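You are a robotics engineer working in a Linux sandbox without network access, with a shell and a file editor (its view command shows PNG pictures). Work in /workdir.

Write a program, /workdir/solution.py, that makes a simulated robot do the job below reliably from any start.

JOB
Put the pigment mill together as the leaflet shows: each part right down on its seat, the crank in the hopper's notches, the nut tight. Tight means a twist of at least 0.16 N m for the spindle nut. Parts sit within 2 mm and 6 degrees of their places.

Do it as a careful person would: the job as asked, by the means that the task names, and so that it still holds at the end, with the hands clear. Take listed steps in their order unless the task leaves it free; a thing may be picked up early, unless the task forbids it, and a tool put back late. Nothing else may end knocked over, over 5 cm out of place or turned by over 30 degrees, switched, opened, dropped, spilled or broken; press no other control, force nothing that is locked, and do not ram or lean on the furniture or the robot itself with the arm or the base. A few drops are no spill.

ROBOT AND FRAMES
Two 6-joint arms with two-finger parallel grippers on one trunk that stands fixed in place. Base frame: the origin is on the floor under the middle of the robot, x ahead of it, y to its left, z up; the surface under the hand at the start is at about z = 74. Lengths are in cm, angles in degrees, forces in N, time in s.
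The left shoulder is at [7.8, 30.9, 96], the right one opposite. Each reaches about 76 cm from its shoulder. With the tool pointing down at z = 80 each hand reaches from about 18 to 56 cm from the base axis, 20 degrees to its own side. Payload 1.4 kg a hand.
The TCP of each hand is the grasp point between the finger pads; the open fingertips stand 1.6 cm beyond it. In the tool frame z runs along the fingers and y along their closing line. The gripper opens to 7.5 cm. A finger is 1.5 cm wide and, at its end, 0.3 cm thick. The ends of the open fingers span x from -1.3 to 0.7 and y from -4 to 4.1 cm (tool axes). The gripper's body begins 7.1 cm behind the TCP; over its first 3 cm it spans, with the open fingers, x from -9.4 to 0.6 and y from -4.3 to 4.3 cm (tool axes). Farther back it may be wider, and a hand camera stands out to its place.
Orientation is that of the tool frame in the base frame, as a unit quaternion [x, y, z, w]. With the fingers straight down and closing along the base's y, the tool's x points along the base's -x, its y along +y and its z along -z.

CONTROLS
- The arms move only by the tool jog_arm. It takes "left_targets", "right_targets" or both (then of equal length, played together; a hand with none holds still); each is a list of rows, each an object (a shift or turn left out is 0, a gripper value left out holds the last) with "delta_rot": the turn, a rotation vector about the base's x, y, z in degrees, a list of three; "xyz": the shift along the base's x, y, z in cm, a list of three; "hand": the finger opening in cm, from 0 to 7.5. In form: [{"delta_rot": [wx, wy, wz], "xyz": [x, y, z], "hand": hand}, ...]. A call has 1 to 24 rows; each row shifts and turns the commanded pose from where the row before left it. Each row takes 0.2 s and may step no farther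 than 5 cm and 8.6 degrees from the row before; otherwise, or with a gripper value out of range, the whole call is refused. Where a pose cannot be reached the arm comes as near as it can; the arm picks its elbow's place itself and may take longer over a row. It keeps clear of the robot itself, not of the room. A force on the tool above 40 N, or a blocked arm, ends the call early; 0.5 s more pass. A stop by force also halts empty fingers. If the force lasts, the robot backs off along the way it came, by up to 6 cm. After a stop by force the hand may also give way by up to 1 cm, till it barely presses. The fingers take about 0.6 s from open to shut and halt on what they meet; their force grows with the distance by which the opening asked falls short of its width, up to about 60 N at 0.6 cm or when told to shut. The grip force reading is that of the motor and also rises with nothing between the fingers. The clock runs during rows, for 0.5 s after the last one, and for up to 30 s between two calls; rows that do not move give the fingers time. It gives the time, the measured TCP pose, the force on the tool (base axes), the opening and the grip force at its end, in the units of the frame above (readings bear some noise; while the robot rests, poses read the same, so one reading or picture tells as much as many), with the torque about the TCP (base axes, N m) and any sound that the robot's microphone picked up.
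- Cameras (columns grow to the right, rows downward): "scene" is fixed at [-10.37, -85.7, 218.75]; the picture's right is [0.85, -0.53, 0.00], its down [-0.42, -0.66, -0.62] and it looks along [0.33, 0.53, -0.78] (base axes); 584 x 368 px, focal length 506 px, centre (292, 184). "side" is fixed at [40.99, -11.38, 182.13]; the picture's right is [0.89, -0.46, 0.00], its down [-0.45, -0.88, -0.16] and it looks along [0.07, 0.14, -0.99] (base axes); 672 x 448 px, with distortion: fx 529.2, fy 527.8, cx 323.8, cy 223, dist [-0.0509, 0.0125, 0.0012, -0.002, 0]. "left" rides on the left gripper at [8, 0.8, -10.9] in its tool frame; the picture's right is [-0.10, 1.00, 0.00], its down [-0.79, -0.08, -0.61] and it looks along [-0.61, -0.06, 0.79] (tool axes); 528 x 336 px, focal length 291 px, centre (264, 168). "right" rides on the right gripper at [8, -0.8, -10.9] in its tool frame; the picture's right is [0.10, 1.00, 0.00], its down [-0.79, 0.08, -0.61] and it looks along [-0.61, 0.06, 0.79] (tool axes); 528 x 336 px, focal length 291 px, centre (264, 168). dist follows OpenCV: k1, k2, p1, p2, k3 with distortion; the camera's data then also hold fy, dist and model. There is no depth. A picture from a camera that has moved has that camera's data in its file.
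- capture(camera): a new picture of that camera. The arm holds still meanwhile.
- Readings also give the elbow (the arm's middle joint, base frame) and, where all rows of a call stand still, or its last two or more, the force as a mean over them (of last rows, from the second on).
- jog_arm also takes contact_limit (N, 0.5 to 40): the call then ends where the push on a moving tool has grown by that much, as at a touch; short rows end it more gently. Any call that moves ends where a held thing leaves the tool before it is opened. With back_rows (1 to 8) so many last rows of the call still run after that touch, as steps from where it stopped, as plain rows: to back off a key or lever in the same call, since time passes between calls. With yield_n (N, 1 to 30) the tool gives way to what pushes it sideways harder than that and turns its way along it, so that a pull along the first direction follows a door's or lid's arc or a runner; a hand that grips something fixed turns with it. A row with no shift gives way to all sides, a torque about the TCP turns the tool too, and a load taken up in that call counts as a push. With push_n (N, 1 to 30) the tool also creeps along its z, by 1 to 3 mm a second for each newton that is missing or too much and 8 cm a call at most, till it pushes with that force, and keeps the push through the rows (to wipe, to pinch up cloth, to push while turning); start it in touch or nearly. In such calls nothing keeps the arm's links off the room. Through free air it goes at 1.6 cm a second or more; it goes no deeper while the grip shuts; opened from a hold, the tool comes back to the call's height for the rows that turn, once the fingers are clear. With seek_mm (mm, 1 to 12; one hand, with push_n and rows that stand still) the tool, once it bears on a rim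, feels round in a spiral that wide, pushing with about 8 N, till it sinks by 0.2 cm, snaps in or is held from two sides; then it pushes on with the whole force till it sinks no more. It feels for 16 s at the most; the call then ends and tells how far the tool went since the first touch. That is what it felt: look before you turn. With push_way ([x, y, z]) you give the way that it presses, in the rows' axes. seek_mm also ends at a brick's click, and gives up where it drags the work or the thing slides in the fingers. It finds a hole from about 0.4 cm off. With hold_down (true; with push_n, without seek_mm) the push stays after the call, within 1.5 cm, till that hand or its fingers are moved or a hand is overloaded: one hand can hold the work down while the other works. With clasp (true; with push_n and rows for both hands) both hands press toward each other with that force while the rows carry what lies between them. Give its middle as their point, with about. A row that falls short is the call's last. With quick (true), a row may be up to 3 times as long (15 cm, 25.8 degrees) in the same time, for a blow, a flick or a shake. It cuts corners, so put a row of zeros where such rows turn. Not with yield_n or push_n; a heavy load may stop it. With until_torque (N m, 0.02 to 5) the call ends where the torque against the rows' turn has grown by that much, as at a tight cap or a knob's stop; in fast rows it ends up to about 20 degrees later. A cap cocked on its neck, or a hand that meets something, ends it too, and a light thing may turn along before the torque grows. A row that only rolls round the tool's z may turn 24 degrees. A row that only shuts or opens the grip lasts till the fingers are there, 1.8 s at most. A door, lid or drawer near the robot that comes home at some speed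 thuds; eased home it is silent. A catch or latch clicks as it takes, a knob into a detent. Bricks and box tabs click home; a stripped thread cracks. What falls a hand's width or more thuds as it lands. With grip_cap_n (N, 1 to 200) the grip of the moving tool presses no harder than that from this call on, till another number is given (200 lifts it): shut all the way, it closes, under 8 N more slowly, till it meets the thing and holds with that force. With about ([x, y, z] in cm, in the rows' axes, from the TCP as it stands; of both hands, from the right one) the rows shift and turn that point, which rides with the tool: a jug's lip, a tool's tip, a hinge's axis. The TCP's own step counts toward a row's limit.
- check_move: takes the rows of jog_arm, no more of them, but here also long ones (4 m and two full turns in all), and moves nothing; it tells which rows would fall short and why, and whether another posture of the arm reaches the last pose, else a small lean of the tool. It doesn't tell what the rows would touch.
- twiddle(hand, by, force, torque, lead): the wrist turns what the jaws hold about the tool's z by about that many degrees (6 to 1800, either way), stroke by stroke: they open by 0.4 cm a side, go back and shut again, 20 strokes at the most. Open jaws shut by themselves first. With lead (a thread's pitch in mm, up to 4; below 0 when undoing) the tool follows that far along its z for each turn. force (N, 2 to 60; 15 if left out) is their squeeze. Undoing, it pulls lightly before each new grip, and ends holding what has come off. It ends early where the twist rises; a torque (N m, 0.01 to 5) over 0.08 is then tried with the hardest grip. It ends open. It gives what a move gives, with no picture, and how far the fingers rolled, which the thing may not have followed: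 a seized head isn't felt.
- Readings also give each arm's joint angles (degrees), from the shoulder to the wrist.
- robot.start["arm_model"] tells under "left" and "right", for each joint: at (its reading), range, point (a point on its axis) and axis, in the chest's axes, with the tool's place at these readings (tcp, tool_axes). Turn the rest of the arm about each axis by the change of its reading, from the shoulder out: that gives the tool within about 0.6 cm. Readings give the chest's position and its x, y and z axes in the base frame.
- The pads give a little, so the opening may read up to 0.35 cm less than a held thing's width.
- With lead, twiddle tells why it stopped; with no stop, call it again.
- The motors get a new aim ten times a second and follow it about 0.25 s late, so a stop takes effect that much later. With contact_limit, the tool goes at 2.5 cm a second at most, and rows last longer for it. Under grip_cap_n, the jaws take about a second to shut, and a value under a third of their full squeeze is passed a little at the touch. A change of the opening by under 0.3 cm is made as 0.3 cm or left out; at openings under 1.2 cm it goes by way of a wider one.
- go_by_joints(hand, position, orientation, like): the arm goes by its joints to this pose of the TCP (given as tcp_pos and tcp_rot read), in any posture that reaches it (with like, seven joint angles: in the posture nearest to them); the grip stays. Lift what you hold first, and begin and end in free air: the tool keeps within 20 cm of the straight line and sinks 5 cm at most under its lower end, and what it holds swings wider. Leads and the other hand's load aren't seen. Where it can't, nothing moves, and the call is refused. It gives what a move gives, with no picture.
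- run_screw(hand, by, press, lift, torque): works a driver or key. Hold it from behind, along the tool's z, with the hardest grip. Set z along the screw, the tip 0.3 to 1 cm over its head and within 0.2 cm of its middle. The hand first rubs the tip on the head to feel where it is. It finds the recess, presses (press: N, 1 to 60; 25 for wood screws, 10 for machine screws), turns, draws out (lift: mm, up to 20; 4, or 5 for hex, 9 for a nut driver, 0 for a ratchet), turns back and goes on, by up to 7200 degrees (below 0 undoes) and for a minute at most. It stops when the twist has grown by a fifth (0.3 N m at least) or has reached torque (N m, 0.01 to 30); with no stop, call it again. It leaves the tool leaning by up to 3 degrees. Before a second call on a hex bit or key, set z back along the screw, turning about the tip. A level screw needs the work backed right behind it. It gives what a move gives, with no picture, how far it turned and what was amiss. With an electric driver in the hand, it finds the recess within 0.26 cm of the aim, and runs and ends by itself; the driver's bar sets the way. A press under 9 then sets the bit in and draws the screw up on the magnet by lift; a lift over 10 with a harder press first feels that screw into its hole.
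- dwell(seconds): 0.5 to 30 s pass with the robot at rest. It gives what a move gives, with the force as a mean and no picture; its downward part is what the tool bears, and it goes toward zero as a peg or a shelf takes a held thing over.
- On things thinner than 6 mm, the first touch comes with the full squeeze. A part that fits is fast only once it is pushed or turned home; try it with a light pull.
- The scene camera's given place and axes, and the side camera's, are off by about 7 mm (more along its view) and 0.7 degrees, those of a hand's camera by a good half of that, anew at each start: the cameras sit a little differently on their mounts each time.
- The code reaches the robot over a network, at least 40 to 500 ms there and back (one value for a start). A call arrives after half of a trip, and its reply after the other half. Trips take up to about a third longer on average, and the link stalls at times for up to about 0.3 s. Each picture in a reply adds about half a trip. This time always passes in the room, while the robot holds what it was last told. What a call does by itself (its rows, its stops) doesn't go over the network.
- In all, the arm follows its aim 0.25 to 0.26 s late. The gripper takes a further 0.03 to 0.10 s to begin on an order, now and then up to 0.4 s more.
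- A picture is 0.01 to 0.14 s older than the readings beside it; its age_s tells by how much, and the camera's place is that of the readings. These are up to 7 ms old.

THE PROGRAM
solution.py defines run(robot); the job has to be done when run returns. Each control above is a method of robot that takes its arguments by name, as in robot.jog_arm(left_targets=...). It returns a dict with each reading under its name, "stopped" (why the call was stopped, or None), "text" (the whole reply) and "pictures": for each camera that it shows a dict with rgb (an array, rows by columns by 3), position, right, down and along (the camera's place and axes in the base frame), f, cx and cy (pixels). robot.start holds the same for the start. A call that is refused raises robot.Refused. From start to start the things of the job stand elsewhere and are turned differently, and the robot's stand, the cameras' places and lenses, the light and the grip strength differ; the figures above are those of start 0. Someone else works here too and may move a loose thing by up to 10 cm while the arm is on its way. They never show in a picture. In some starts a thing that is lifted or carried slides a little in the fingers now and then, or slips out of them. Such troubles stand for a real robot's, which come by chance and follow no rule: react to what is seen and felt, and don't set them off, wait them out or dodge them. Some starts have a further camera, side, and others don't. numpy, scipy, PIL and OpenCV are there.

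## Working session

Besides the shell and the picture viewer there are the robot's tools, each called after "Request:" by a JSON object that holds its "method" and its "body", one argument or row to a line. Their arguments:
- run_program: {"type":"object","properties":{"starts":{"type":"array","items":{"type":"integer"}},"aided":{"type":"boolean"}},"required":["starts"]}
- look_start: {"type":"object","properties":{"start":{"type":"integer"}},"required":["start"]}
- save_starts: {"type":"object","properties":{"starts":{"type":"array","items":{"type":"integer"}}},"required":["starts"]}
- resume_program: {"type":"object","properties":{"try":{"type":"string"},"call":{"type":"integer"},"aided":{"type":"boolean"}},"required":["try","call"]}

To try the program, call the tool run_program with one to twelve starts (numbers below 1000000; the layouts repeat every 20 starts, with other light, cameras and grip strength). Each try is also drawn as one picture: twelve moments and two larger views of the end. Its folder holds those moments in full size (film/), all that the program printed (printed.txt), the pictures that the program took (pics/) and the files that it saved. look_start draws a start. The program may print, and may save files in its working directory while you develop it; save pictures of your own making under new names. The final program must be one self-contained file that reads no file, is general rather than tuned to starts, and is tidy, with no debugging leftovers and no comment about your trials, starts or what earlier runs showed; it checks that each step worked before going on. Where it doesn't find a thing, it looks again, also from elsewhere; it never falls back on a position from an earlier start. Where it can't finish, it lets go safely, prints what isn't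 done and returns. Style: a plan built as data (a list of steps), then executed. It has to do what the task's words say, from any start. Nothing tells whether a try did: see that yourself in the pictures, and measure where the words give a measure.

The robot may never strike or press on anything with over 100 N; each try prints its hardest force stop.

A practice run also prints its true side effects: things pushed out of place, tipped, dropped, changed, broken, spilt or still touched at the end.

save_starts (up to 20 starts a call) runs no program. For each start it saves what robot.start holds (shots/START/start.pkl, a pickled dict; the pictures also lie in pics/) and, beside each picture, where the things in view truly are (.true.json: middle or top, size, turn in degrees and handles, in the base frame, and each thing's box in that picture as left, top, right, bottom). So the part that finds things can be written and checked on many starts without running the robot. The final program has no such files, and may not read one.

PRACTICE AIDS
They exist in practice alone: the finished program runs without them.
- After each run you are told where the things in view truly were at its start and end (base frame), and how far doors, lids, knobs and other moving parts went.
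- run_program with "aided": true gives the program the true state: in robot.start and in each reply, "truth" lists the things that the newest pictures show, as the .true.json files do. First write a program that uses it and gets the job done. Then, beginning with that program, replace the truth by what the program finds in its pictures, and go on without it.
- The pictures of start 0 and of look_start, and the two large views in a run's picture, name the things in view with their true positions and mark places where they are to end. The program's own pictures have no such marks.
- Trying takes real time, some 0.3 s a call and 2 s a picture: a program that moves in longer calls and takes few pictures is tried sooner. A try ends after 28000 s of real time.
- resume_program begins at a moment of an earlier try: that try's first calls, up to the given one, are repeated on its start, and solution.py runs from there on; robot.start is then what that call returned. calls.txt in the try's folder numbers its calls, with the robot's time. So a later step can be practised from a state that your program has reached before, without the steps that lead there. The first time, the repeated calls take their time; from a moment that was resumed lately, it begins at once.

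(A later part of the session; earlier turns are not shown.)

```bash
cd /workdir/dev/src; cat a_geom.py b_shapes.py
```

```text
"""Puts the pigment mill together.

Both hand cameras fit the outlines of the parts to their pictures. One Kalman filter holds
the poses of all parts together with the errors of the arms, so every picture also
calibrates the arms. One hand carries a part while the other one watches from the side.
Units: cm, degrees. A part's frame has its origin in the middle of its underside.
"""
import contextlib
import itertools
import math
from dataclasses import dataclass

import cv2
import numpy as np
from scipy.linalg import block_diag
from scipy.ndimage import gaussian_filter1d
from scipy.spatial.transform import Rotation

DEG = math.pi / 180
TABLE_Z = 74.0
FARTHEST_X = 75.0                       # nothing farther ahead is within reach
GOOD_FIT, GOOD_FIND = 0.35, 0.45        # share of an outline that has to lie on edges
ENOUGH_EDGE = 30                        # samples of an outline in sight


# ---------------------------------------------------------------- geometry

def turn(vector):
    return cv2.Rodrigues(np.asarray(vector, float) * DEG)[0]


def turn_of(R):
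    return Rotation.from_matrix(R).as_rotvec() / DEG


def squared_up(R):
    u, _, v = np.linalg.svd(R)
    return u @ v


def pose(p=(0, 0, 0), R=np.eye(3)):
    T = np.eye(4)
    T[:3, :3], T[:3, 3] = R, p
    return T


def twist(x):
    return pose(x[:3], turn(x[3:]))


def twist_of(T):
    return np.r_[T[:3, 3], turn_of(T[:3, :3])]


def upright(p, yaw=0.0):
    return pose(p, turn((0, 0, yaw)))


def inv(T):
    return pose(-T[:3, :3].T @ T[:3, 3], T[:3, :3].T)


def apply(T, points):
    return np.asarray(points, float) @ T[:3, :3].T + T[:3, 3]


def between(A, B):
    """Shift and turn, in base axes, that lead from pose A to pose B."""
    return np.r_[B[:3, 3] - A[:3, 3], turn_of(B[:3, :3] @ A[:3, :3].T)]


def moved(T, step):
    return pose(T[:3, 3] + step[:3], turn(step[3:]) @ T[:3, :3])


def raised(T, height):
    return pose((0, 0, height)) @ T


def yaw_of(T):
    return math.atan2(T[1, 0] - T[0, 1], T[0, 0] + T[1, 1]) / DEG


def tilt_of(T):
    return math.acos(np.clip(T[2, 2], -1, 1)) / DEG


def leaning(T):
    """The rotation of a pose without its yaw."""
    return T[:3, :3] @ turn((0, 0, -yaw_of(T)))


def wrap(angle, period=360):
    return (angle + period / 2) % period - period / 2


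def norm(v):
    return float(np.linalg.norm(v))


def tool_axes(heading, lean):
    """Fingers that lean from straight down toward the heading; the camera trails behind."""
    return turn((0, 0, heading)) @ turn((0, -lean, 0)) @ np.diag([-1.0, 1.0, -1.0])


# ---------------------------------------------------------------- shapes
# An edge is an array of samples: a point and its tangent in each row.

SPACING = 0.3


def line(p, q, n=None):
    p, q = np.array(p, float), np.array(q, float)
    n = n or max(2, round(norm(q - p) / SPACING))
    along = (np.arange(n) + 0.8) / (n + 0.6)
    return np.c_[p + np.outer(along, q - p), np.tile((q - p) / norm(q - p), (n, 1))]


def ring(r, z, x=0.0, n=None):
    a = np.linspace(0, 2 * math.pi, n or int(np.clip(20 * r, 12, 72)), endpoint=False)
    return np.c_[x + r * np.cos(a), r * np.sin(a), 0 * a + z, -np.sin(a), np.cos(a), 0 * a]


def placed(T, edge):
    return np.c_[apply(T, edge[:, :3]), edge[:, 3:] @ T[:3, :3].T]


def corners(half):
    return [(half, half), (-half, half), (-half, -half), (half, -half)]


def square(half, z):
    c = corners(half)
    return np.vstack([line((*c[i - 1], z), (*c[i], z), 6) for i in range(4)])


def posts(half, z0, z1):
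    return np.vstack([line((*c, z0), (*c, z1), 3) for c in corners(half)])


class Block:
    def __init__(self, xs, half_y, zs):
        self.xs, self.half_y, self.zs = xs, half_y, zs

    def holds(self, P, grow):
        return ((P[..., 0] > self.xs[0] - grow) & (P[..., 0] < self.xs[1] + grow)
                & (abs(P[..., 1]) < self.half_y + grow)
                & (P[..., 2] > self.zs[0] - grow) & (P[..., 2] < self.zs[1] + grow))

    def silhouette(self, eye, hollow):
        return []


class Lathe:
    """A round (or square) solid, given by its (radius, height) profile from the bottom up."""

    def __init__(self, *profile, x=0.0, round=True):
        self.r, self.z = np.array(profile, float).T
        self.x, self.round = x, round

    def holds(self, P, grow):
        x, y = abs(P[..., 0] - self.x), abs(P[..., 1])
        r = np.sqrt(x * x + y * y) if self.round else np.maximum(x, y)
        return ((P[..., 2] > self.z[0] - grow) & (P[..., 2] < self.z[-1] + grow)
                & (r < np.interp(P[..., 2], self.z, self.r) + grow))

    def silhouette(self, eye, hollow):
        """The edges where a face turned toward the eye meets one turned away."""
        end = 99 if hollow else 0
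        r, z = np.r_[end, self.r, end], np.r_[self.z[0], self.z, self.z[-1]]
        dr, dz = np.diff(r), np.diff(z)
        edges = []
        for i in range(1, len(r) - 1):
            E = ring(r[i], z[i], self.x) if self.round else square(r[i], z[i])
            ray = eye - E[:, :3]
            outward = ray[:, 0] * E[:, 4] - ray[:, 1] * E[:, 3]
            below, above = (dz[k] * outward - dr[k] * ray[:, 2] for k in (i - 1, i))
            edges.append(E[below * above < 0])
        distance, bearing = math.hypot(eye[0] - self.x, eye[1]), math.atan2(eye[1], eye[0] - self.x)
        for i in range(1, len(r) - 2) if self.round and not hollow else ():
            at_eye = r[i] + dr[i] / dz[i] * (eye[2] - z[i])
            if dz[i] > 0.35 and abs(at_eye) < distance:
                for a in bearing + np.array([1, -1]) * math.acos(at_eye / distance):
                    edges.append(line(*[(self.x + r[k] * math.cos(a), r[k] * math.sin(a), z[k])
                                        for k in (i, i + 1)]))
        return edges


class Fingers:
    """Both fingers in the tool frame, as sections at the heights Z."""
    Z = (-6.2, -5.0, -2.5, -0.6, 0.6, 1.6)
    FAR_X = (-6.7, -5.84, -4.09, -2.58, -1.61, -0.44)
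    NEAR_X = (0.47, 0.49, 0.53, 0.56, 0.58, 0.6)
    INNER_Y = (0.25, 0.21, 0.12, 0.05, 0.01, -0.03)
    OUTER_Y = (2.9, 2.52, 1.41, 0.63, 0.46, 0.24)

    def __init__(self, opening):
        self.half = opening / 2

    def holds(self, P, grow):
        x, y, z = P[..., 0], abs(P[..., 1]) - self.half, P[..., 2]
        return ((z > -7.2) & (z < self.Z[-1] + grow) & (y > -grow) & (x < 0.6 + grow)
                & (x > np.interp(z, self.Z, self.FAR_X) - grow)
                & (y < np.interp(z, self.Z, self.OUTER_Y) + grow))

    def silhouette(self, eye, hollow):
        rims = [(self.NEAR_X, self.OUTER_Y), (self.FAR_X, self.INNER_Y)]
        return [line(*[(x[k], side * (self.half + y[k]), self.Z[k]) for k in (i, i + 1)])
                for side in (1, -1) for x, y in rims for i in range(1, 5)]


class Shape:
    """Solids, less the holes, plus the inserts; creases are edges that show from any side."""

    def __init__(self, solids, holes=(), inserts=(), creases=(), *, middle, radius):
        self.solids, self.holes, self.inserts = list(solids), list(holes), list(inserts)
        self.creases, self.middle, self.radius = list(creases), np.array(middle, float), radius

    def holds(self, P, grow):
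        inside = np.any([s.holds(P, grow) for s in self.solids], axis=0)
        for hole in self.holes:
            inside &= ~hole.holds(P, -grow)
        for insert in self.inserts:
            inside |= insert.holds(P, grow)
        return inside

    def outline(self, eye):
        edges = [e for s in self.solids + self.inserts + self.holes
                 for e in s.silhouette(eye, s in self.holes)]
        E = np.vstack(self.creases + edges)
        E = E[np.any([self.holds(E[:, :3] - (0, 0, sink), 0.08) for sink in (0, 0.08)], axis=0)]
        return E[np.unique(E.round(2), axis=0, return_index=True)[1]]

    def hides(self, P, eye, grow):
        """Which of the points lie behind this shape, seen from the eye."""
        length = np.linalg.norm(eye - P, axis=1)
        ray = (eye - P) / length[:, None]
        nearest = ((self.middle - P) * ray).sum(1)
        half = np.sqrt(np.maximum(self.radius ** 2 + nearest ** 2 - ((self.middle - P) ** 2).sum(1), 0))
        first, last = np.maximum(nearest - half, 0.05), np.minimum(nearest + half, length - 4)
        hit = last > first
        steps = first[hit, None] + (last - first)[hit, None] * np.linspace(0, 1, 70) ** 1.3
        hit[hit] = self.holds(P[hit, None] + ray[hit, None] * steps[..., None], grow).any(1)
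        return hit


HAND_BODY = [Block((-9.4, 0.6), 5.5, (-10.1, -7.1)), Block((-6.0, 2.8), 4.5, (-20.0, -10.1)),
             Block((2.8, 10.0), 2.2, (-13.5, -10.1))]


def hand_shape(opening):
    return Shape([Fingers(opening)] + HAND_BODY, middle=(0, 0, -9), radius=13.5)


def hand_points(opening):
    """Points all over a hand, for clearance checks."""
    fingers = np.vstack(Fingers(opening).silhouette(None, False))[:, :3]
    blocks = [np.mgrid[b.xs[0]:b.xs[1]:9j, -b.half_y:b.half_y:9j, b.zs[0]:b.zs[1]:5j].reshape(3, -1).T
              for b in HAND_BODY]
    return np.vstack([fingers] + blocks)


# ---------------------------------------------------------------- the kit
# Colours are relative to the surface around a part: log brightness, red - green, blue - green.

@dataclass(frozen=True, eq=False)
class Model:
    name: str
    shape: Shape
    symmetry: int                  # the turn after which it looks the same (0: any)
    spots: np.ndarray              # points on its top ...
    colour: tuple                  # ... and their colour
    surround: np.ndarray           # points on the surface around it


MILL = Model(
    "mill base",
    Shape([Lathe((5.75, 0), (5.75, 0.78), (5.56, 0.92), (2.35, 2.0), (2.02, 3.05), (4.97, 4.18), (4.97, 5.37))],
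          [Lathe((4.67, 4.64), (4.67, 5.5))],
          [Lathe((0.8, 4), (0.8, 5.58), (0.6, 5.8), round=False), Lathe((0.38, 5.8), (0.38, 13.72), (0.14, 14.12))],
          [ring(4.97, 5.37), ring(4.67, 5.37), ring(4.67, 4.64),
           square(0.8, 4.64), square(0.8, 5.58), posts(0.8, 4.64, 5.58)], middle=(0, 0, 6), radius=8.6),
    90, ring(3.5, 4.7, n=10), (-0.3, -0.29, 0.64), ring(9.0, 0, n=15))
BEDSTONE = Model(
    "bedstone",
    Shape([Lathe((2.69, 0), (2.79, 0.11), (2.79, 1.89), (2.68, 2.0))],
          [Lathe((0.82, -1), (0.82, 1.87), (0.95, 2.0), (0.95, 2.1), round=False)], [],
          [ring(2.79, 1.89), square(0.82, 1.87)], middle=(0, 0, 1), radius=3.1),
    90, ring(2.0, 2.0, n=10), (-0.2, -0.16, 0.31), ring(4.6, 0, n=15))
RUNNER = Model(
    "runner stone",
    Shape([Lathe((2.69, 0), (2.79, 0.1), (2.79, 2.09), (2.68, 2.22)),
           Lathe((0.9, 2.0), (0.9, 2.85), (0.77, 3.0), round=False)],
          [Lathe((0.39, -1), (0.39, 3.1))], [],
          [ring(2.79, 2.09), square(0.9, 2.22), square(0.9, 2.85), posts(0.9, 2.22, 2.85), ring(0.39, 3.0)],
          middle=(0, 0, 1.2), radius=3.2),
    90, ring(2.0, 2.2, n=10), (0.33, -0.11, 0.14), ring(4.6, 0, n=15))
HOPPER = Model(
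    "copper hopper",
    Shape([Lathe((2.62, 0), (2.86, 3.41))],
          [Lathe((2.42, 0.25), (2.69, 3.55)), Block((-9, 9), 0.88, (2.86, 9)), Block((-0.89, 0.89), 0.89, (-1, 2))],
          [], [ring(2.68, 3.41), square(0.89, 0.25)]
          + [line((x, y, 2.86), (x, y, 3.41), 6) for x in (2.53, 2.71, -2.53, -2.71) for y in (0.88, -0.88)]
          + [line((x, -0.7, 2.86), (x, 0.7, 2.86), 5) for x in (2.68, -2.68)], middle=(0, 0, 1.7), radius=3.4),
    180, ring(2.0, 2.4, n=10), (-1.05, 0.6, -0.4), ring(4.8, 0, n=15))
CRANK = Model(
    "crank",
    Shape([Block((-4.78, 7.36), 0.74, (0, 0.74)), Lathe((1.57, 0.13), (1.57, 0.94), (1.4, 1.13), x=-4.78),
           Lathe((0.73, 0.74), (0.87, 2.83), (0.74, 3.75), (0.42, 3.98), x=6.52)],
          [Lathe((0.42, -1), (0.42, 0.9))], [],
          [line((-3.4, y, z), (7.36, y, z), 24) for y in (0.74, -0.74) for z in (0, 0.74)]
          + [line((7.36, -0.74, z), (7.36, 0.74, z), 4) for z in (0, 0.74)]
          + [line((7.36, y, 0), (7.36, y, 0.74), 3) for y in (0.74, -0.74)]
          + [ring(1.57, 0.94, -4.78), ring(0.42, 0.74)], middle=(0.6, 0, 1.5), radius=7.6),
    360, np.vstack([ring(0.9, 1.1, -4.78, 4), line((-3, 0, 0.7), (5.5, 0, 0.7), 6)]), (-0.85, -0.13, 0.32),
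    np.vstack([line((-5, y, -0.5), (6, y, -0.5), 7) for y in (3, -3)]))
NUT = Model(
    "spindle nut",
    Shape([Lathe((0.79, 0), (0.79, 0.45), (1.57, 0.55), (1.57, 1.36), (1.5, 1.5))], [Lathe((0.39, -1), (0.39, 1.6))],
          [], [ring(1.5, 1.5), ring(0.39, 1.5)], middle=(0, 0, 0.8), radius=1.9),
    0, ring(1.05, 1.5, n=10), (-0.9, 0.24, -0.54), ring(3.0, 0, n=15))
```

```bash
cd /workdir/dev/src; cat c_vision.py d_world.py
```

```text
# ---------------------------------------------------------------- pictures

@dataclass
class Fit:
    """A shape's pose in the camera, what the edges tell about it, and how well they agree."""
    pose: np.ndarray
    information: np.ndarray = None
    pull: np.ndarray = None
    score: float = 0.0
    samples: int = 0
    surprise: float = 0.0          # squared distance from the expected pose, in standard deviations


class Picture:
    LAST_ROW = 268                 # the gripper's rail fills the picture from here down

    def __init__(self, data):
        self.rgb = data["rgb"].astype(np.float32)
        self.f, self.centre = data["f"], np.array([data["cx"], data["cy"]]) - 0.5
        self.height, self.width = self.rgb.shape[:2]
        self.edge_maps = None

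    def project(self, P):
        return self.centre + self.f * P[..., :2] / np.maximum(P[..., 2:], 0.5)

    def shows(self, uv):
        return (uv > 3).all(-1) & (uv < (self.width - 4, self.LAST_ROW)).all(-1)

    def sample(self, uv):
        uv = uv.astype(np.float32)
        return cv2.remap(self.rgb, uv[..., 0], uv[..., 1], cv2.INTER_LINEAR, borderMode=cv2.BORDER_REPLICATE)

    def marks(self, T, E):
        """Pixels and normals of edge samples, and how the pixels move with a twist of the shape."""
        P = apply(T, E[:, :3])
        uv = self.project(P)
        slope = np.concatenate([np.tile(self.f * np.eye(2), (len(P), 1, 1)), (self.centre - uv)[..., None]], 2)
        slope = slope / np.maximum(P[:, 2], 0.5)[:, None, None] @ T[:3, :3]
        tangent = (slope @ E[:, 3:, None])[..., 0]
        normal = tangent[:, ::-1] * (-1, 1) / (np.linalg.norm(tangent, axis=1, keepdims=True) + 1e-9)
        return uv, normal, np.concatenate([slope, np.cross(E[:, None, :3], slope) * DEG], 2)

    def nearest_edges(self, uv, normal, reach):
        """Offset to the best edge along each normal, and a weight for its strength."""
        offsets = np.arange(-2 * reach - 2, 2 * reach + 2.01, 0.5)
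        across, along = uv[:, None] + offsets[:, None] * normal[:, None], normal[:, None, ::-1] * (1, -1)
        profile = sum(self.sample(across + k * along) for k in (-1.3, 0, 1.3)) / 3
        rise = 2 * np.linalg.norm(gaussian_filter1d(profile, 1.3, axis=1, order=1), axis=2)
        strength = rise / (rise + 0.08 * (gaussian_filter1d(profile.mean(2), 3, axis=1) + 30))
        peak = np.zeros(rise.shape, bool)
        peak[:, 2:-2] = (rise[:, 2:-2] >= rise[:, 1:-3]) & (rise[:, 2:-2] > rise[:, 3:-1])
        merit = peak * strength ** 2 * np.exp(-0.5 * (offsets / reach) ** 2)
        i, k = np.arange(len(uv)), merit.argmax(1).clip(1, len(offsets) - 2)
        a, b, c = rise[i, k - 1], rise[i, k], rise[i, k + 1]
        offset = offsets[k] + 0.25 * np.clip((a - c) / np.minimum(a - 2 * b + c, -1e-6), -1, 1)
        return offset, np.clip((strength[i, k] - 0.2) / 0.35, 0, 1) * (merit[i, k] > 0) * self.shows(uv)

    def edge_map(self, uv, normal):
        """How much blurred edge with the given normal there is at the pixels."""
        if self.edge_maps is None:
            smooth = cv2.GaussianBlur(self.rgb, (0, 0), 0.8)
            gx, gy = cv2.Sobel(smooth, -1, 1, 0) / 8, cv2.Sobel(smooth, -1, 0, 1) / 8
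            xx, xy, yy = (gx * gx).sum(2), (gx * gy).sum(2), (gy * gy).sum(2)
            rise, angle = np.sqrt(xx + yy), 0.5 * np.arctan2(2 * xy, xx - yy)
            strength = (rise / (rise + 0.06 * (cv2.GaussianBlur(smooth.mean(2), (0, 0), 1.5) + 30))) ** 2
            maps = np.array([strength * (np.cos(angle - k * math.pi / 12) ** 2) ** 6 for k in range(12)])
            self.edge_maps = np.array([cv2.GaussianBlur(m, (0, 0), 2.0) - 0.7 * cv2.GaussianBlur(m, (0, 0), 5.0)
                                       for m in maps])
        way = np.rint(np.arctan2(normal[:, 1], normal[:, 0]) * 12 / math.pi).astype(int) % 12
        u, v = np.rint(uv[..., 0]).astype(int), np.rint(uv[..., 1]).astype(int)
        return self.edge_maps[way, v.clip(0, self.height - 1), u.clip(0, self.width - 1)] * self.shows(uv)

    def guesses(self, T, E, doubt):
        """Twists, drawn from the doubt about pose T, that bring the edges near ones in the picture."""
        uv, normal, motion = self.marks(T, E[::1 + len(E) // 90])
        blur = np.einsum("nai,ij,naj->n", motion, doubt, motion).mean() ** 0.5
        if blur < 1.0:
            return [np.zeros(6)]
        rng = np.random.default_rng(0)

        def draw(spread, count):
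            values, axes = np.linalg.eigh(spread)
            return rng.normal(size=(count, 6)) * np.sqrt(np.maximum(values, 0)) @ axes.T

        def merit(twists):
            return self.edge_map(uv + np.einsum("nai,ki->kna", motion, twists), normal).mean(1)

        def distinct(twists, count):
            twists, chosen = twists[np.argsort(-merit(twists))[:400]], []
            while len(twists) and len(chosen) < count:
                chosen.append(twists[0])
                apart = twists - twists[0]
                twists = twists[np.einsum("ki,ij,kj->k", apart, metric, apart) > 2.5 ** 2]
            return chosen

        metric = np.einsum("nai,naj->ij", motion, motion) / len(uv)
        near = np.linalg.solve(np.eye(6) + doubt @ metric / 1.5 ** 2, doubt)
        found = distinct(draw(2 * doubt, int(np.clip(150 * blur ** 1.5, 400, 12000))), 10)
        for _ in range(2):
            found = distinct(np.vstack([z + draw(near, 150) for z in found]), 6)
        return [np.zeros(6)] + found[:4]

    def refine(self, T, edges_at, doubt, start, reaches):
        """Robust least squares of the edge offsets, held to pose T by the doubt about it."""
        z = start
        for i, reach in enumerate(reaches):
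            if i % 4 == 0:
                E = edges_at(T @ twist(z))
            if len(E) < 8:
                return Fit(T)
            seen = T @ twist(z)
            uv, normal, motion = self.marks(seen, E)
            offset, strength = self.nearest_edges(uv, normal, reach)
            A = (normal[:, None] @ motion)[:, 0]
            weight = strength / (1 + (2 * offset / reach) ** 2) / (0.6 * reach) ** 2
            information, pull = A.T @ (A * weight[:, None]), A.T @ (weight * offset)
            last, z = z, np.linalg.solve(np.eye(6) + doubt @ information, doubt @ (pull + information @ z))
        agreement = strength * np.exp(-(offset / 0.8) ** 2)
        surprise = last @ np.linalg.solve(doubt + 1e-5 * np.eye(6), last)
        return Fit(seen, information, pull, (agreement.sum() - 0.25 * surprise) / (len(E) + 10), len(E), surprise)

    def fit(self, T, edges_at, doubt):
        E = edges_at(T)
        if len(E) < 8:
            return Fit(T)
        tries = [self.refine(T, lambda _: E, doubt, z, (2.5, 2, 1.5, 1.2)) for z in self.guesses(T, E, doubt)]
        best = max(tries, key=lambda fit: fit.score)
        return self.refine(T, edges_at, doubt, twist_of(inv(T) @ best.pose), (1.5, 1.5, 1.2, 1, 1, 1, 1))

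    def yaw_merit(self, T, E):
        """How many of the edge samples that move with the shape's yaw lie on edges in the picture."""
        if len(E) < 8:
            return 0.0
        uv, normal, motion = self.marks(T, E)
        offset, strength = self.nearest_edges(uv, normal, 1.2)
        return (strength ** 2 * np.exp(-offset ** 2)) @ (abs((normal[:, None] @ motion)[:, 0, 5]) > 0.08)

    def colour_match(self, model, poses):
        """For poses of a part in the camera: how well its top shows the part's colour (0 to 1)."""
        def colours(points):
            P = np.einsum("kij,nj->kni", poses[:, :3, :3], points[:, :3]) + poses[:, None, :3, 3]
            c = np.log(self.sample(self.project(P)) + 8)
            return np.stack([c.mean(2), c[..., 0] - c[..., 1], c[..., 2] - c[..., 1]], 2)

        contrast = colours(model.spots) - np.median(colours(model.surround), axis=1)[:, None]
        tolerance = np.array([0.25, 0.08, 0.08]) + np.array([0.35, 0.25, 0.25]) * np.abs(model.colour)
        return np.exp(-0.5 * (((contrast - model.colour) / tolerance) ** 2).sum(2)).mean(1)

    def candidates(self, model, camera, rest):
        """Poses at the height of the pose `rest` where the colours fit the part."""
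        uv = np.mgrid[4:self.width - 4:3, 4:self.LAST_ROW:3].reshape(2, -1).T
        rays = np.c_[(uv - self.centre) / self.f, np.ones(len(uv))] @ camera[:3, :3].T
        rays = rays[rays[:, 2] < -0.2]
        places = camera[:3, 3] + rays * ((rest[2, 3] - camera[2, 3]) / rays[:, 2:])
        places = places[(np.linalg.norm(places - camera[:3, 3], axis=1) < 55) & (places[:, 0] < FARTHEST_X)]
        if not len(places):
            return []
        yaws = range(0, 360, 10) if model.symmetry == 360 else [0]
        poses = np.concatenate([np.tile(upright((0, 0, 0), yaw) @ rest, (len(places), 1, 1)) for yaw in yaws])
        poses[:, :3, 3] = np.tile(places, (len(yaws), 1))
        match = np.concatenate([self.colour_match(model, inv(camera) @ T) for T in np.split(poses, len(yaws))])
        found = []
        while match.max() > 0.3 and len(found) < 5:
            found.append(poses[match.argmax()])
            match[np.linalg.norm(poses[:, :3, 3] - found[-1][:3, 3], axis=1) < 2.5] = 0
        if model.symmetry == 360:
            found += [T @ upright((1.0, 0, 0), 180) for T in found]
        return found


# ---------------------------------------------------------------- what is known of the world

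def adjoint(T):
    """Maps a twist in the frame T to one in base axes, about the base's origin."""
    A = np.zeros((6, 6))
    A[:3, :3] = A[3:, 3:] = T[:3, :3]
    A[:3, 3:] = np.cross(T[:3, 3], T[:3, :3], axis=0) * DEG
    return A


def at_point(twists, point):
    """Twists about the base's origin (columns) as shifts of a point and turns."""
    return np.vstack([twists[:3] + np.cross(twists[3:] * DEG, point, axis=0), twists[3:]])


class Frame:
    """A pose relative to a parent frame; six entries of the filter's state are its errors, in the parent's axes."""

    def __init__(self, world, parent, local, spread):
        self.world, self.parent, self.local = world, parent, local
        self.slots = world.enlist(self, np.zeros(6))
        self.loosen(spread)

    def pose(self):
        return self.parent.pose() @ self.local if self.parent else self.local

    def axes(self):
        """Maps a twist in its own axes to one in its parent's."""
        return adjoint(pose(R=self.local[:3, :3]))

    def jacobian(self):
        J = self.parent.jacobian() if self.parent else np.zeros((6, len(self.world.doubt)))
        J[:, self.slots] += adjoint(self.pose()) @ self.axes().T
        return J

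    def correct(self, errors):
        self.local = moved(self.local, errors)

    def loosen(self, spread):
        """Adds doubt, given along and about its own axes."""
        self.world.doubt[np.ix_(self.slots, self.slots)] += self.axes() * np.square(spread) @ self.axes().T

    def put(self, parent, T, spread):
        """Forget all about this frame: it is near pose T."""
        self.parent, self.local = parent, inv(parent.pose()) @ T
        self.world.doubt[self.slots] = self.world.doubt[:, self.slots] = 0
        self.loosen(spread)

    def hand_over(self, parent, spread):
        """From now on this frame moves with another parent."""
        relative = self.world.sensitivity(self, parent)
        self.parent, self.local = parent, inv(parent.pose()) @ self.pose()
        change = np.eye(len(self.world.doubt))
        change[self.slots] = self.axes() @ relative
        self.world.doubt = change @ self.world.doubt @ change.T
        self.loosen(spread)


class Part(Frame):
    def __init__(self, world, model):
        super().__init__(world, None, np.eye(4), np.zeros(6))
        self.model, self.name, self.shape, self.known = model, model.name, model.shape, False


class Arm:
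    """The tool frame: the pose that the motors report, corrected by errors of the joints."""
    OFFSET = np.array([1.2, 1.2, 1.2, 3.0, 3.0, 3.0])    # fixed for a run
    PLAY = np.array([0.2, 0.25, 0.25, 0.5, 0.5, 0.5])    # changes with posture and load

    def __init__(self, world, name, start):
        self.world, self.name = world, name
        model, chest = start["arm_model"][name], pose(start["chest position"], np.array(start["chest axes"]).T)
        self.joints = [i for i, axis in enumerate(model["axis"]) if norm(axis) > 0.5]
        self.zero, self.range = (np.array(model[key], float)[self.joints] for key in ("at", "range"))
        self.points = apply(chest, model["point"])[self.joints]
        self.axes = [chest[:3, :3] @ model["axis"][i] / norm(model["axis"][i]) for i in self.joints]
        self.tool = chest @ pose(model["tcp"], squared_up(np.array(model["tool_axes"]).T))
        self.errors = np.zeros(12)
        self.slots = world.enlist(self, np.r_[self.OFFSET, self.PLAY])
        self.angles = self.zero
        self.read(start)
        data = start["pictures"][name]
        lens = pose(data["position"], squared_up(np.array([data["right"], data["down"], data["along"]]).T))
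        self.camera = Frame(world, self, inv(self.reported) @ lens, (0.3, 0.3, 0.5, 0.4, 0.4, 0.4))

    def read(self, reply):
        name = self.name
        angles = np.array(reply[name + "_joint angles"], float)[self.joints]
        self.travel, self.angles = norm(angles - self.angles), angles
        self.reported = pose(reply[name + "_tcp_pos"], Rotation.from_quat(reply[name + "_tcp_rot"]).as_matrix())
        self.opening = reply[name + "_grip_width"]
        self.force, self.torque = np.array(reply[name + "_wrist_force"]), np.array(reply[name + "_wrist_torque"])
        self.shape, self.cache = hand_shape(self.opening), None
        if self.travel > 0.15:
            self.forget_play(math.exp(-0.01 - self.travel / 80))

    def forget_play(self, kept):
        play, doubt = self.slots[6:], self.world.doubt
        doubt[play] *= kept
        doubt[:, play] *= kept
        doubt[play, play] += (1 - kept ** 2) * self.PLAY ** 2
        self.correct(np.r_[np.zeros(6), (kept - 1) * self.errors[6:]])

    def give_way(self):
        """The joints may have yielded to a load."""
        self.world.doubt[self.slots[6:], self.slots[6:]] += 2 * self.PLAY ** 2

    def forward(self, angles):
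        """The tool's pose at these joint angles, and its twists (about the origin) for each joint."""
        T, points, axes = np.eye(4), [], []
        for point, axis, angle in zip(self.points, self.axes, angles - self.zero):
            points.append(apply(T, point))
            axes.append(T[:3, :3] @ axis)
            R = turn(axis * angle)
            T = T @ pose(point - R @ point, R)
        return T @ self.tool, np.c_[np.cross(points, axes) * DEG, axes].T

    def solve(self, target, margin=4.0, start=None):
        """Joint readings at which the tool truly has the target pose; None if out of reach."""
        target, errors = target @ inv(self.state()[2]), self.errors[:6] + self.errors[6:]
        limits = self.range + (margin, -margin)
        limits[2, 0] += 3 * margin          # the elbow is never stretched out
        angles, scale = self.angles if start is None else start, np.array([1, 1, 1, 0.3, 0.3, 0.3])
        for _ in range(25):
            T, J = self.forward(angles + errors)
            miss, J = between(T, target) * scale, at_point(J, T[:3, 3]) * scale[:, None]
            if norm(miss) < 0.003:
                return angles
            step = np.linalg.solve(J.T @ J + 1e-4 * np.eye(6), J.T @ miss)
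            angles = np.clip(angles + step * min(1, 25 / np.abs(step).max()), *limits.T)
        return None

    def state(self):
        if self.cache is None:
            T, J = self.forward(self.angles + self.errors[:6] + self.errors[6:])
            rounding = inv(self.forward(self.angles)[0]) @ self.reported
            self.cache = T @ rounding, J, rounding
        return self.cache

    def pose(self):
        return self.state()[0]

    def jacobian(self):
        J = np.zeros((6, len(self.world.doubt)))
        J[:, self.slots] = np.tile(self.state()[1], 2)
        return J

    def correct(self, errors):
        self.errors, self.cache = self.errors + errors, None


class World:
    """An error-state Kalman filter over both arms, their cameras, the board and the parts."""
    FINE, ROUGH = (0.015, 0.015, 0.015, 0.15, 0.15, 0.15), (0.3, 0.3, 0.3, 5, 5, 15)     # trust in a fit

    def __init__(self, start):
        self.members, self.doubt = [], np.zeros((0, 0))
        self.arms = [Arm(self, name, start) for name in ("left", "right")]
        self.board = Frame(self, None, pose((0, 0, TABLE_Z + 1)), (0, 0, 1.5, 0, 0, 0))
        self.parts = {model.name: Part(self, model) for model in (MILL, BEDSTONE, RUNNER, HOPPER, CRANK, NUT)}

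    def read(self, reply):
        for arm in self.arms:
            arm.read(reply)

    def enlist(self, member, spread):
        self.members.append(member)
        self.doubt = block_diag(self.doubt, np.diag(np.square(spread)))
        return np.arange(len(self.doubt) - len(spread), len(self.doubt))

    def sensitivity(self, frame, other):
        """How the frame's pose relative to the other one, in its own axes, depends on the state."""
        return adjoint(inv(frame.pose())) @ (frame.jacobian() - other.jacobian())

    def doubt_between(self, frame, other):
        H = self.sensitivity(frame, other)
        return H @ self.doubt @ H.T

    def hidden(self, P, eye, but):
        """Which of the points (base frame) lie behind a hand or a known part."""
        hidden = np.zeros(len(P), bool)
        for thing in self.arms + [part for part in self.parts.values() if part.known]:
            if thing not in but:
                back = inv(thing.pose())
                hidden |= thing.shape.hides(apply(back, P), apply(back, eye), 0.12 if thing in self.arms else 0.04)
        return hidden

    def stacked(self, thing):
        """A part with all that sits on it."""
        above = [part for part in self.parts.values() if part.parent is thing and thing not in self.arms]
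        return [thing] + [member for part in above for member in self.stacked(part)]

    def visible_edges(self, thing, camera, picture):
        """A function from the thing's pose in the camera to its edge samples in plain sight."""
        lens, members = camera.pose(), self.stacked(thing)
        shapes = [(member.shape, inv(member.pose()) @ thing.pose()) for member in members]

        def edges_at(T):
            eye = inv(T)[:3, 3]
            E = np.vstack([placed(inv(into), shape.outline(apply(into, eye))) for shape, into in shapes])
            P = apply(T, E[:, :3])
            E = E[picture.shows(picture.project(P)) & (P[:, 2] > 3)]
            for shape, into in shapes if thing not in self.arms else ():
                E = E[~shape.hides(apply(into, E[:, :3]), apply(into, eye), -0.04)]
            return E[~self.hidden(apply(lens @ T, E[:, :3]), lens[:3, 3], members)]

        return edges_at

    def fit(self, thing, camera, picture, extra=np.zeros(6)):
        return picture.fit(inv(camera.pose()) @ thing.pose(), self.visible_edges(thing, camera, picture),
                           self.doubt_between(thing, camera) + np.diag(np.square(extra)))

    def absorb(self, thing, camera, fit, error=FINE):
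        damping = np.linalg.inv(np.eye(6) + fit.information * np.square(error))
        information, pull, total = damping @ fit.information, damping @ fit.pull, np.zeros(len(self.doubt))
        for _ in range(3):
            H = self.sensitivity(thing, camera)
            gain = self.doubt @ H.T @ np.linalg.inv(np.eye(6) + information @ H @ self.doubt @ H.T)
            miss = twist_of(inv(thing.pose()) @ camera.pose() @ fit.pose)
            step = gain @ (pull + information @ (miss + H @ total)) - total
            total += step
            for member in self.members:
                member.correct(step[member.slots])
        self.doubt -= gain @ information @ H @ self.doubt
        self.doubt = (self.doubt + self.doubt.T) / 2

    def centre(self, part, base):
        """Takes in that a part is on the axis of another."""
        T = inv(base.pose()) @ part.pose()
        T[:2, 3] = 0
        self.absorb(part, base, Fit(T, np.diag([2e3, 2e3, 0, 0, 0, 0]), np.zeros(6)))

    def line_up(self, part, camera, picture):
        """While the camera's place is vague, takes no more from a part than roughly where it is."""
        if np.trace(self.doubt_between(part, camera)[:3, :3]) > 0.6 ** 2:
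            fit = self.fit(part, camera, picture, (0, 0, 0, 0, 0, 6))
            if fit.score > GOOD_FIT:
                self.absorb(part, camera, fit, self.ROUGH)

    def check_yaw(self, part, camera, picture):
        """Tries a round part at all its yaws, in case it was first seen from too far to tell."""
        local, symmetry, doubt = part.local, part.model.symmetry, (0, 0, 0, 0, 0, 6)

        def score(yaw):
            part.local = local @ upright((0, 0, 0), yaw)
            return self.fit(part, camera, picture, doubt).score + 0.015 * (yaw == 0)

        if 0 < symmetry < 360:
            part.local = local @ upright((0, 0, 0), max(range(-symmetry // 2, symmetry // 2, 15), key=score))
            part.loosen(doubt)

    def sharpen_yaw(self, part, camera, picture):
        """Sets a part's yaw by edges that are too short to count in a fit, like the sides of notches."""
        yaws, edges_at = np.arange(-15, 15.1, 1.5), self.visible_edges(part, camera, picture)
        poses = [inv(camera.pose()) @ part.pose() @ upright((0, 0, 0), yaw) for yaw in yaws]
        merits = np.array([picture.yaw_merit(T, edges_at(T)) for T in poses])
        best = yaws[merits.argmax()]
        if abs(best) > 2 and merits.max() > 1.4 * merits[abs(yaws - best) > 4].max():
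            part.local = part.local @ upright((0, 0, 0), best)
            part.loosen((0, 0, 0, 0, 0, 2))
            self.track(part, camera, picture)

    def track(self, thing, camera, picture, slacks=(), arm=None):
        """Corrects the state by the thing's edges. It may be off by one of the slacks: the arm's fault, if given.

        Returns True if it is there, False if it is not, None if the picture cannot tell.
        """
        fit = self.fit(thing, camera, picture)
        for slack in slacks if fit.samples >= ENOUGH_EDGE else ():
            shifted = self.fit(thing, camera, picture, slack)
            if shifted.score > max(fit.score + 0.06, GOOD_FIND) and shifted.surprise < 16:
                fit = shifted
                if arm:
                    arm.give_way()
                else:
                    thing.loosen(slack)
            if fit.score > GOOD_FIND:
                break
        if fit.score > GOOD_FIT:
            self.absorb(thing, camera, fit)
            return True
        return False if fit.samples >= ENOUGH_EDGE else None

    def search(self, part, camera, picture):
        """Looks for a part anywhere on or beside the board. If it is not in the picture, nothing changes."""
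        model, before = part.model, (part.parent, part.local, self.doubt.copy())
        on_rests = model is CRANK
        rest = self.board.pose() @ upright((0, 0, 0.5 * on_rests), yaw_of(part.pose()))
        flat = (1.0, 1.0, 0.5, 1.5, 1.5, 8) if on_rests else (0.6, 0.6, 0.02, 0.15, 0.15, 8)

        def attempt(T, spread):
            part.put(self.board, T, spread)
            fit = self.fit(part, camera, picture)
            return fit.score * picture.colour_match(model, fit.pose[None])[0] ** 0.2, T, spread, fit

        def best_of(tries):
            return max(tries, key=lambda result: result[0], default=(0,))

        def settled(spread):
            best = best_of(attempt(T, spread) for T in candidates)
            if best[0] > 0.2 and model.symmetry:
                yaws = range(-model.symmetry // 2, model.symmetry // 2, 15) if model.symmetry < 360 else [0]
                best = best_of(attempt(best[1] @ upright((0, 0, 0), yaw), spread) for yaw in yaws)
                yaw = yaw_of(inv(best[1]) @ camera.pose() @ best[3].pose)
                best = attempt(best[1] @ upright((0, 0, 0), yaw), spread)
            return best

        candidates = picture.candidates(model, camera.pose(), rest)
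        best = settled(flat)
        if best[0] < GOOD_FIND and before[0] is not None:
            best = settled((1.0, 1.0, 0.8, 10, 10, 8))
        if best[0] < GOOD_FIND:
            part.parent, part.local, self.doubt = before
            return False
        part.put(self.board, best[1], best[2])
        self.absorb(part, camera, best[3])
        part.known = True
        return True
```

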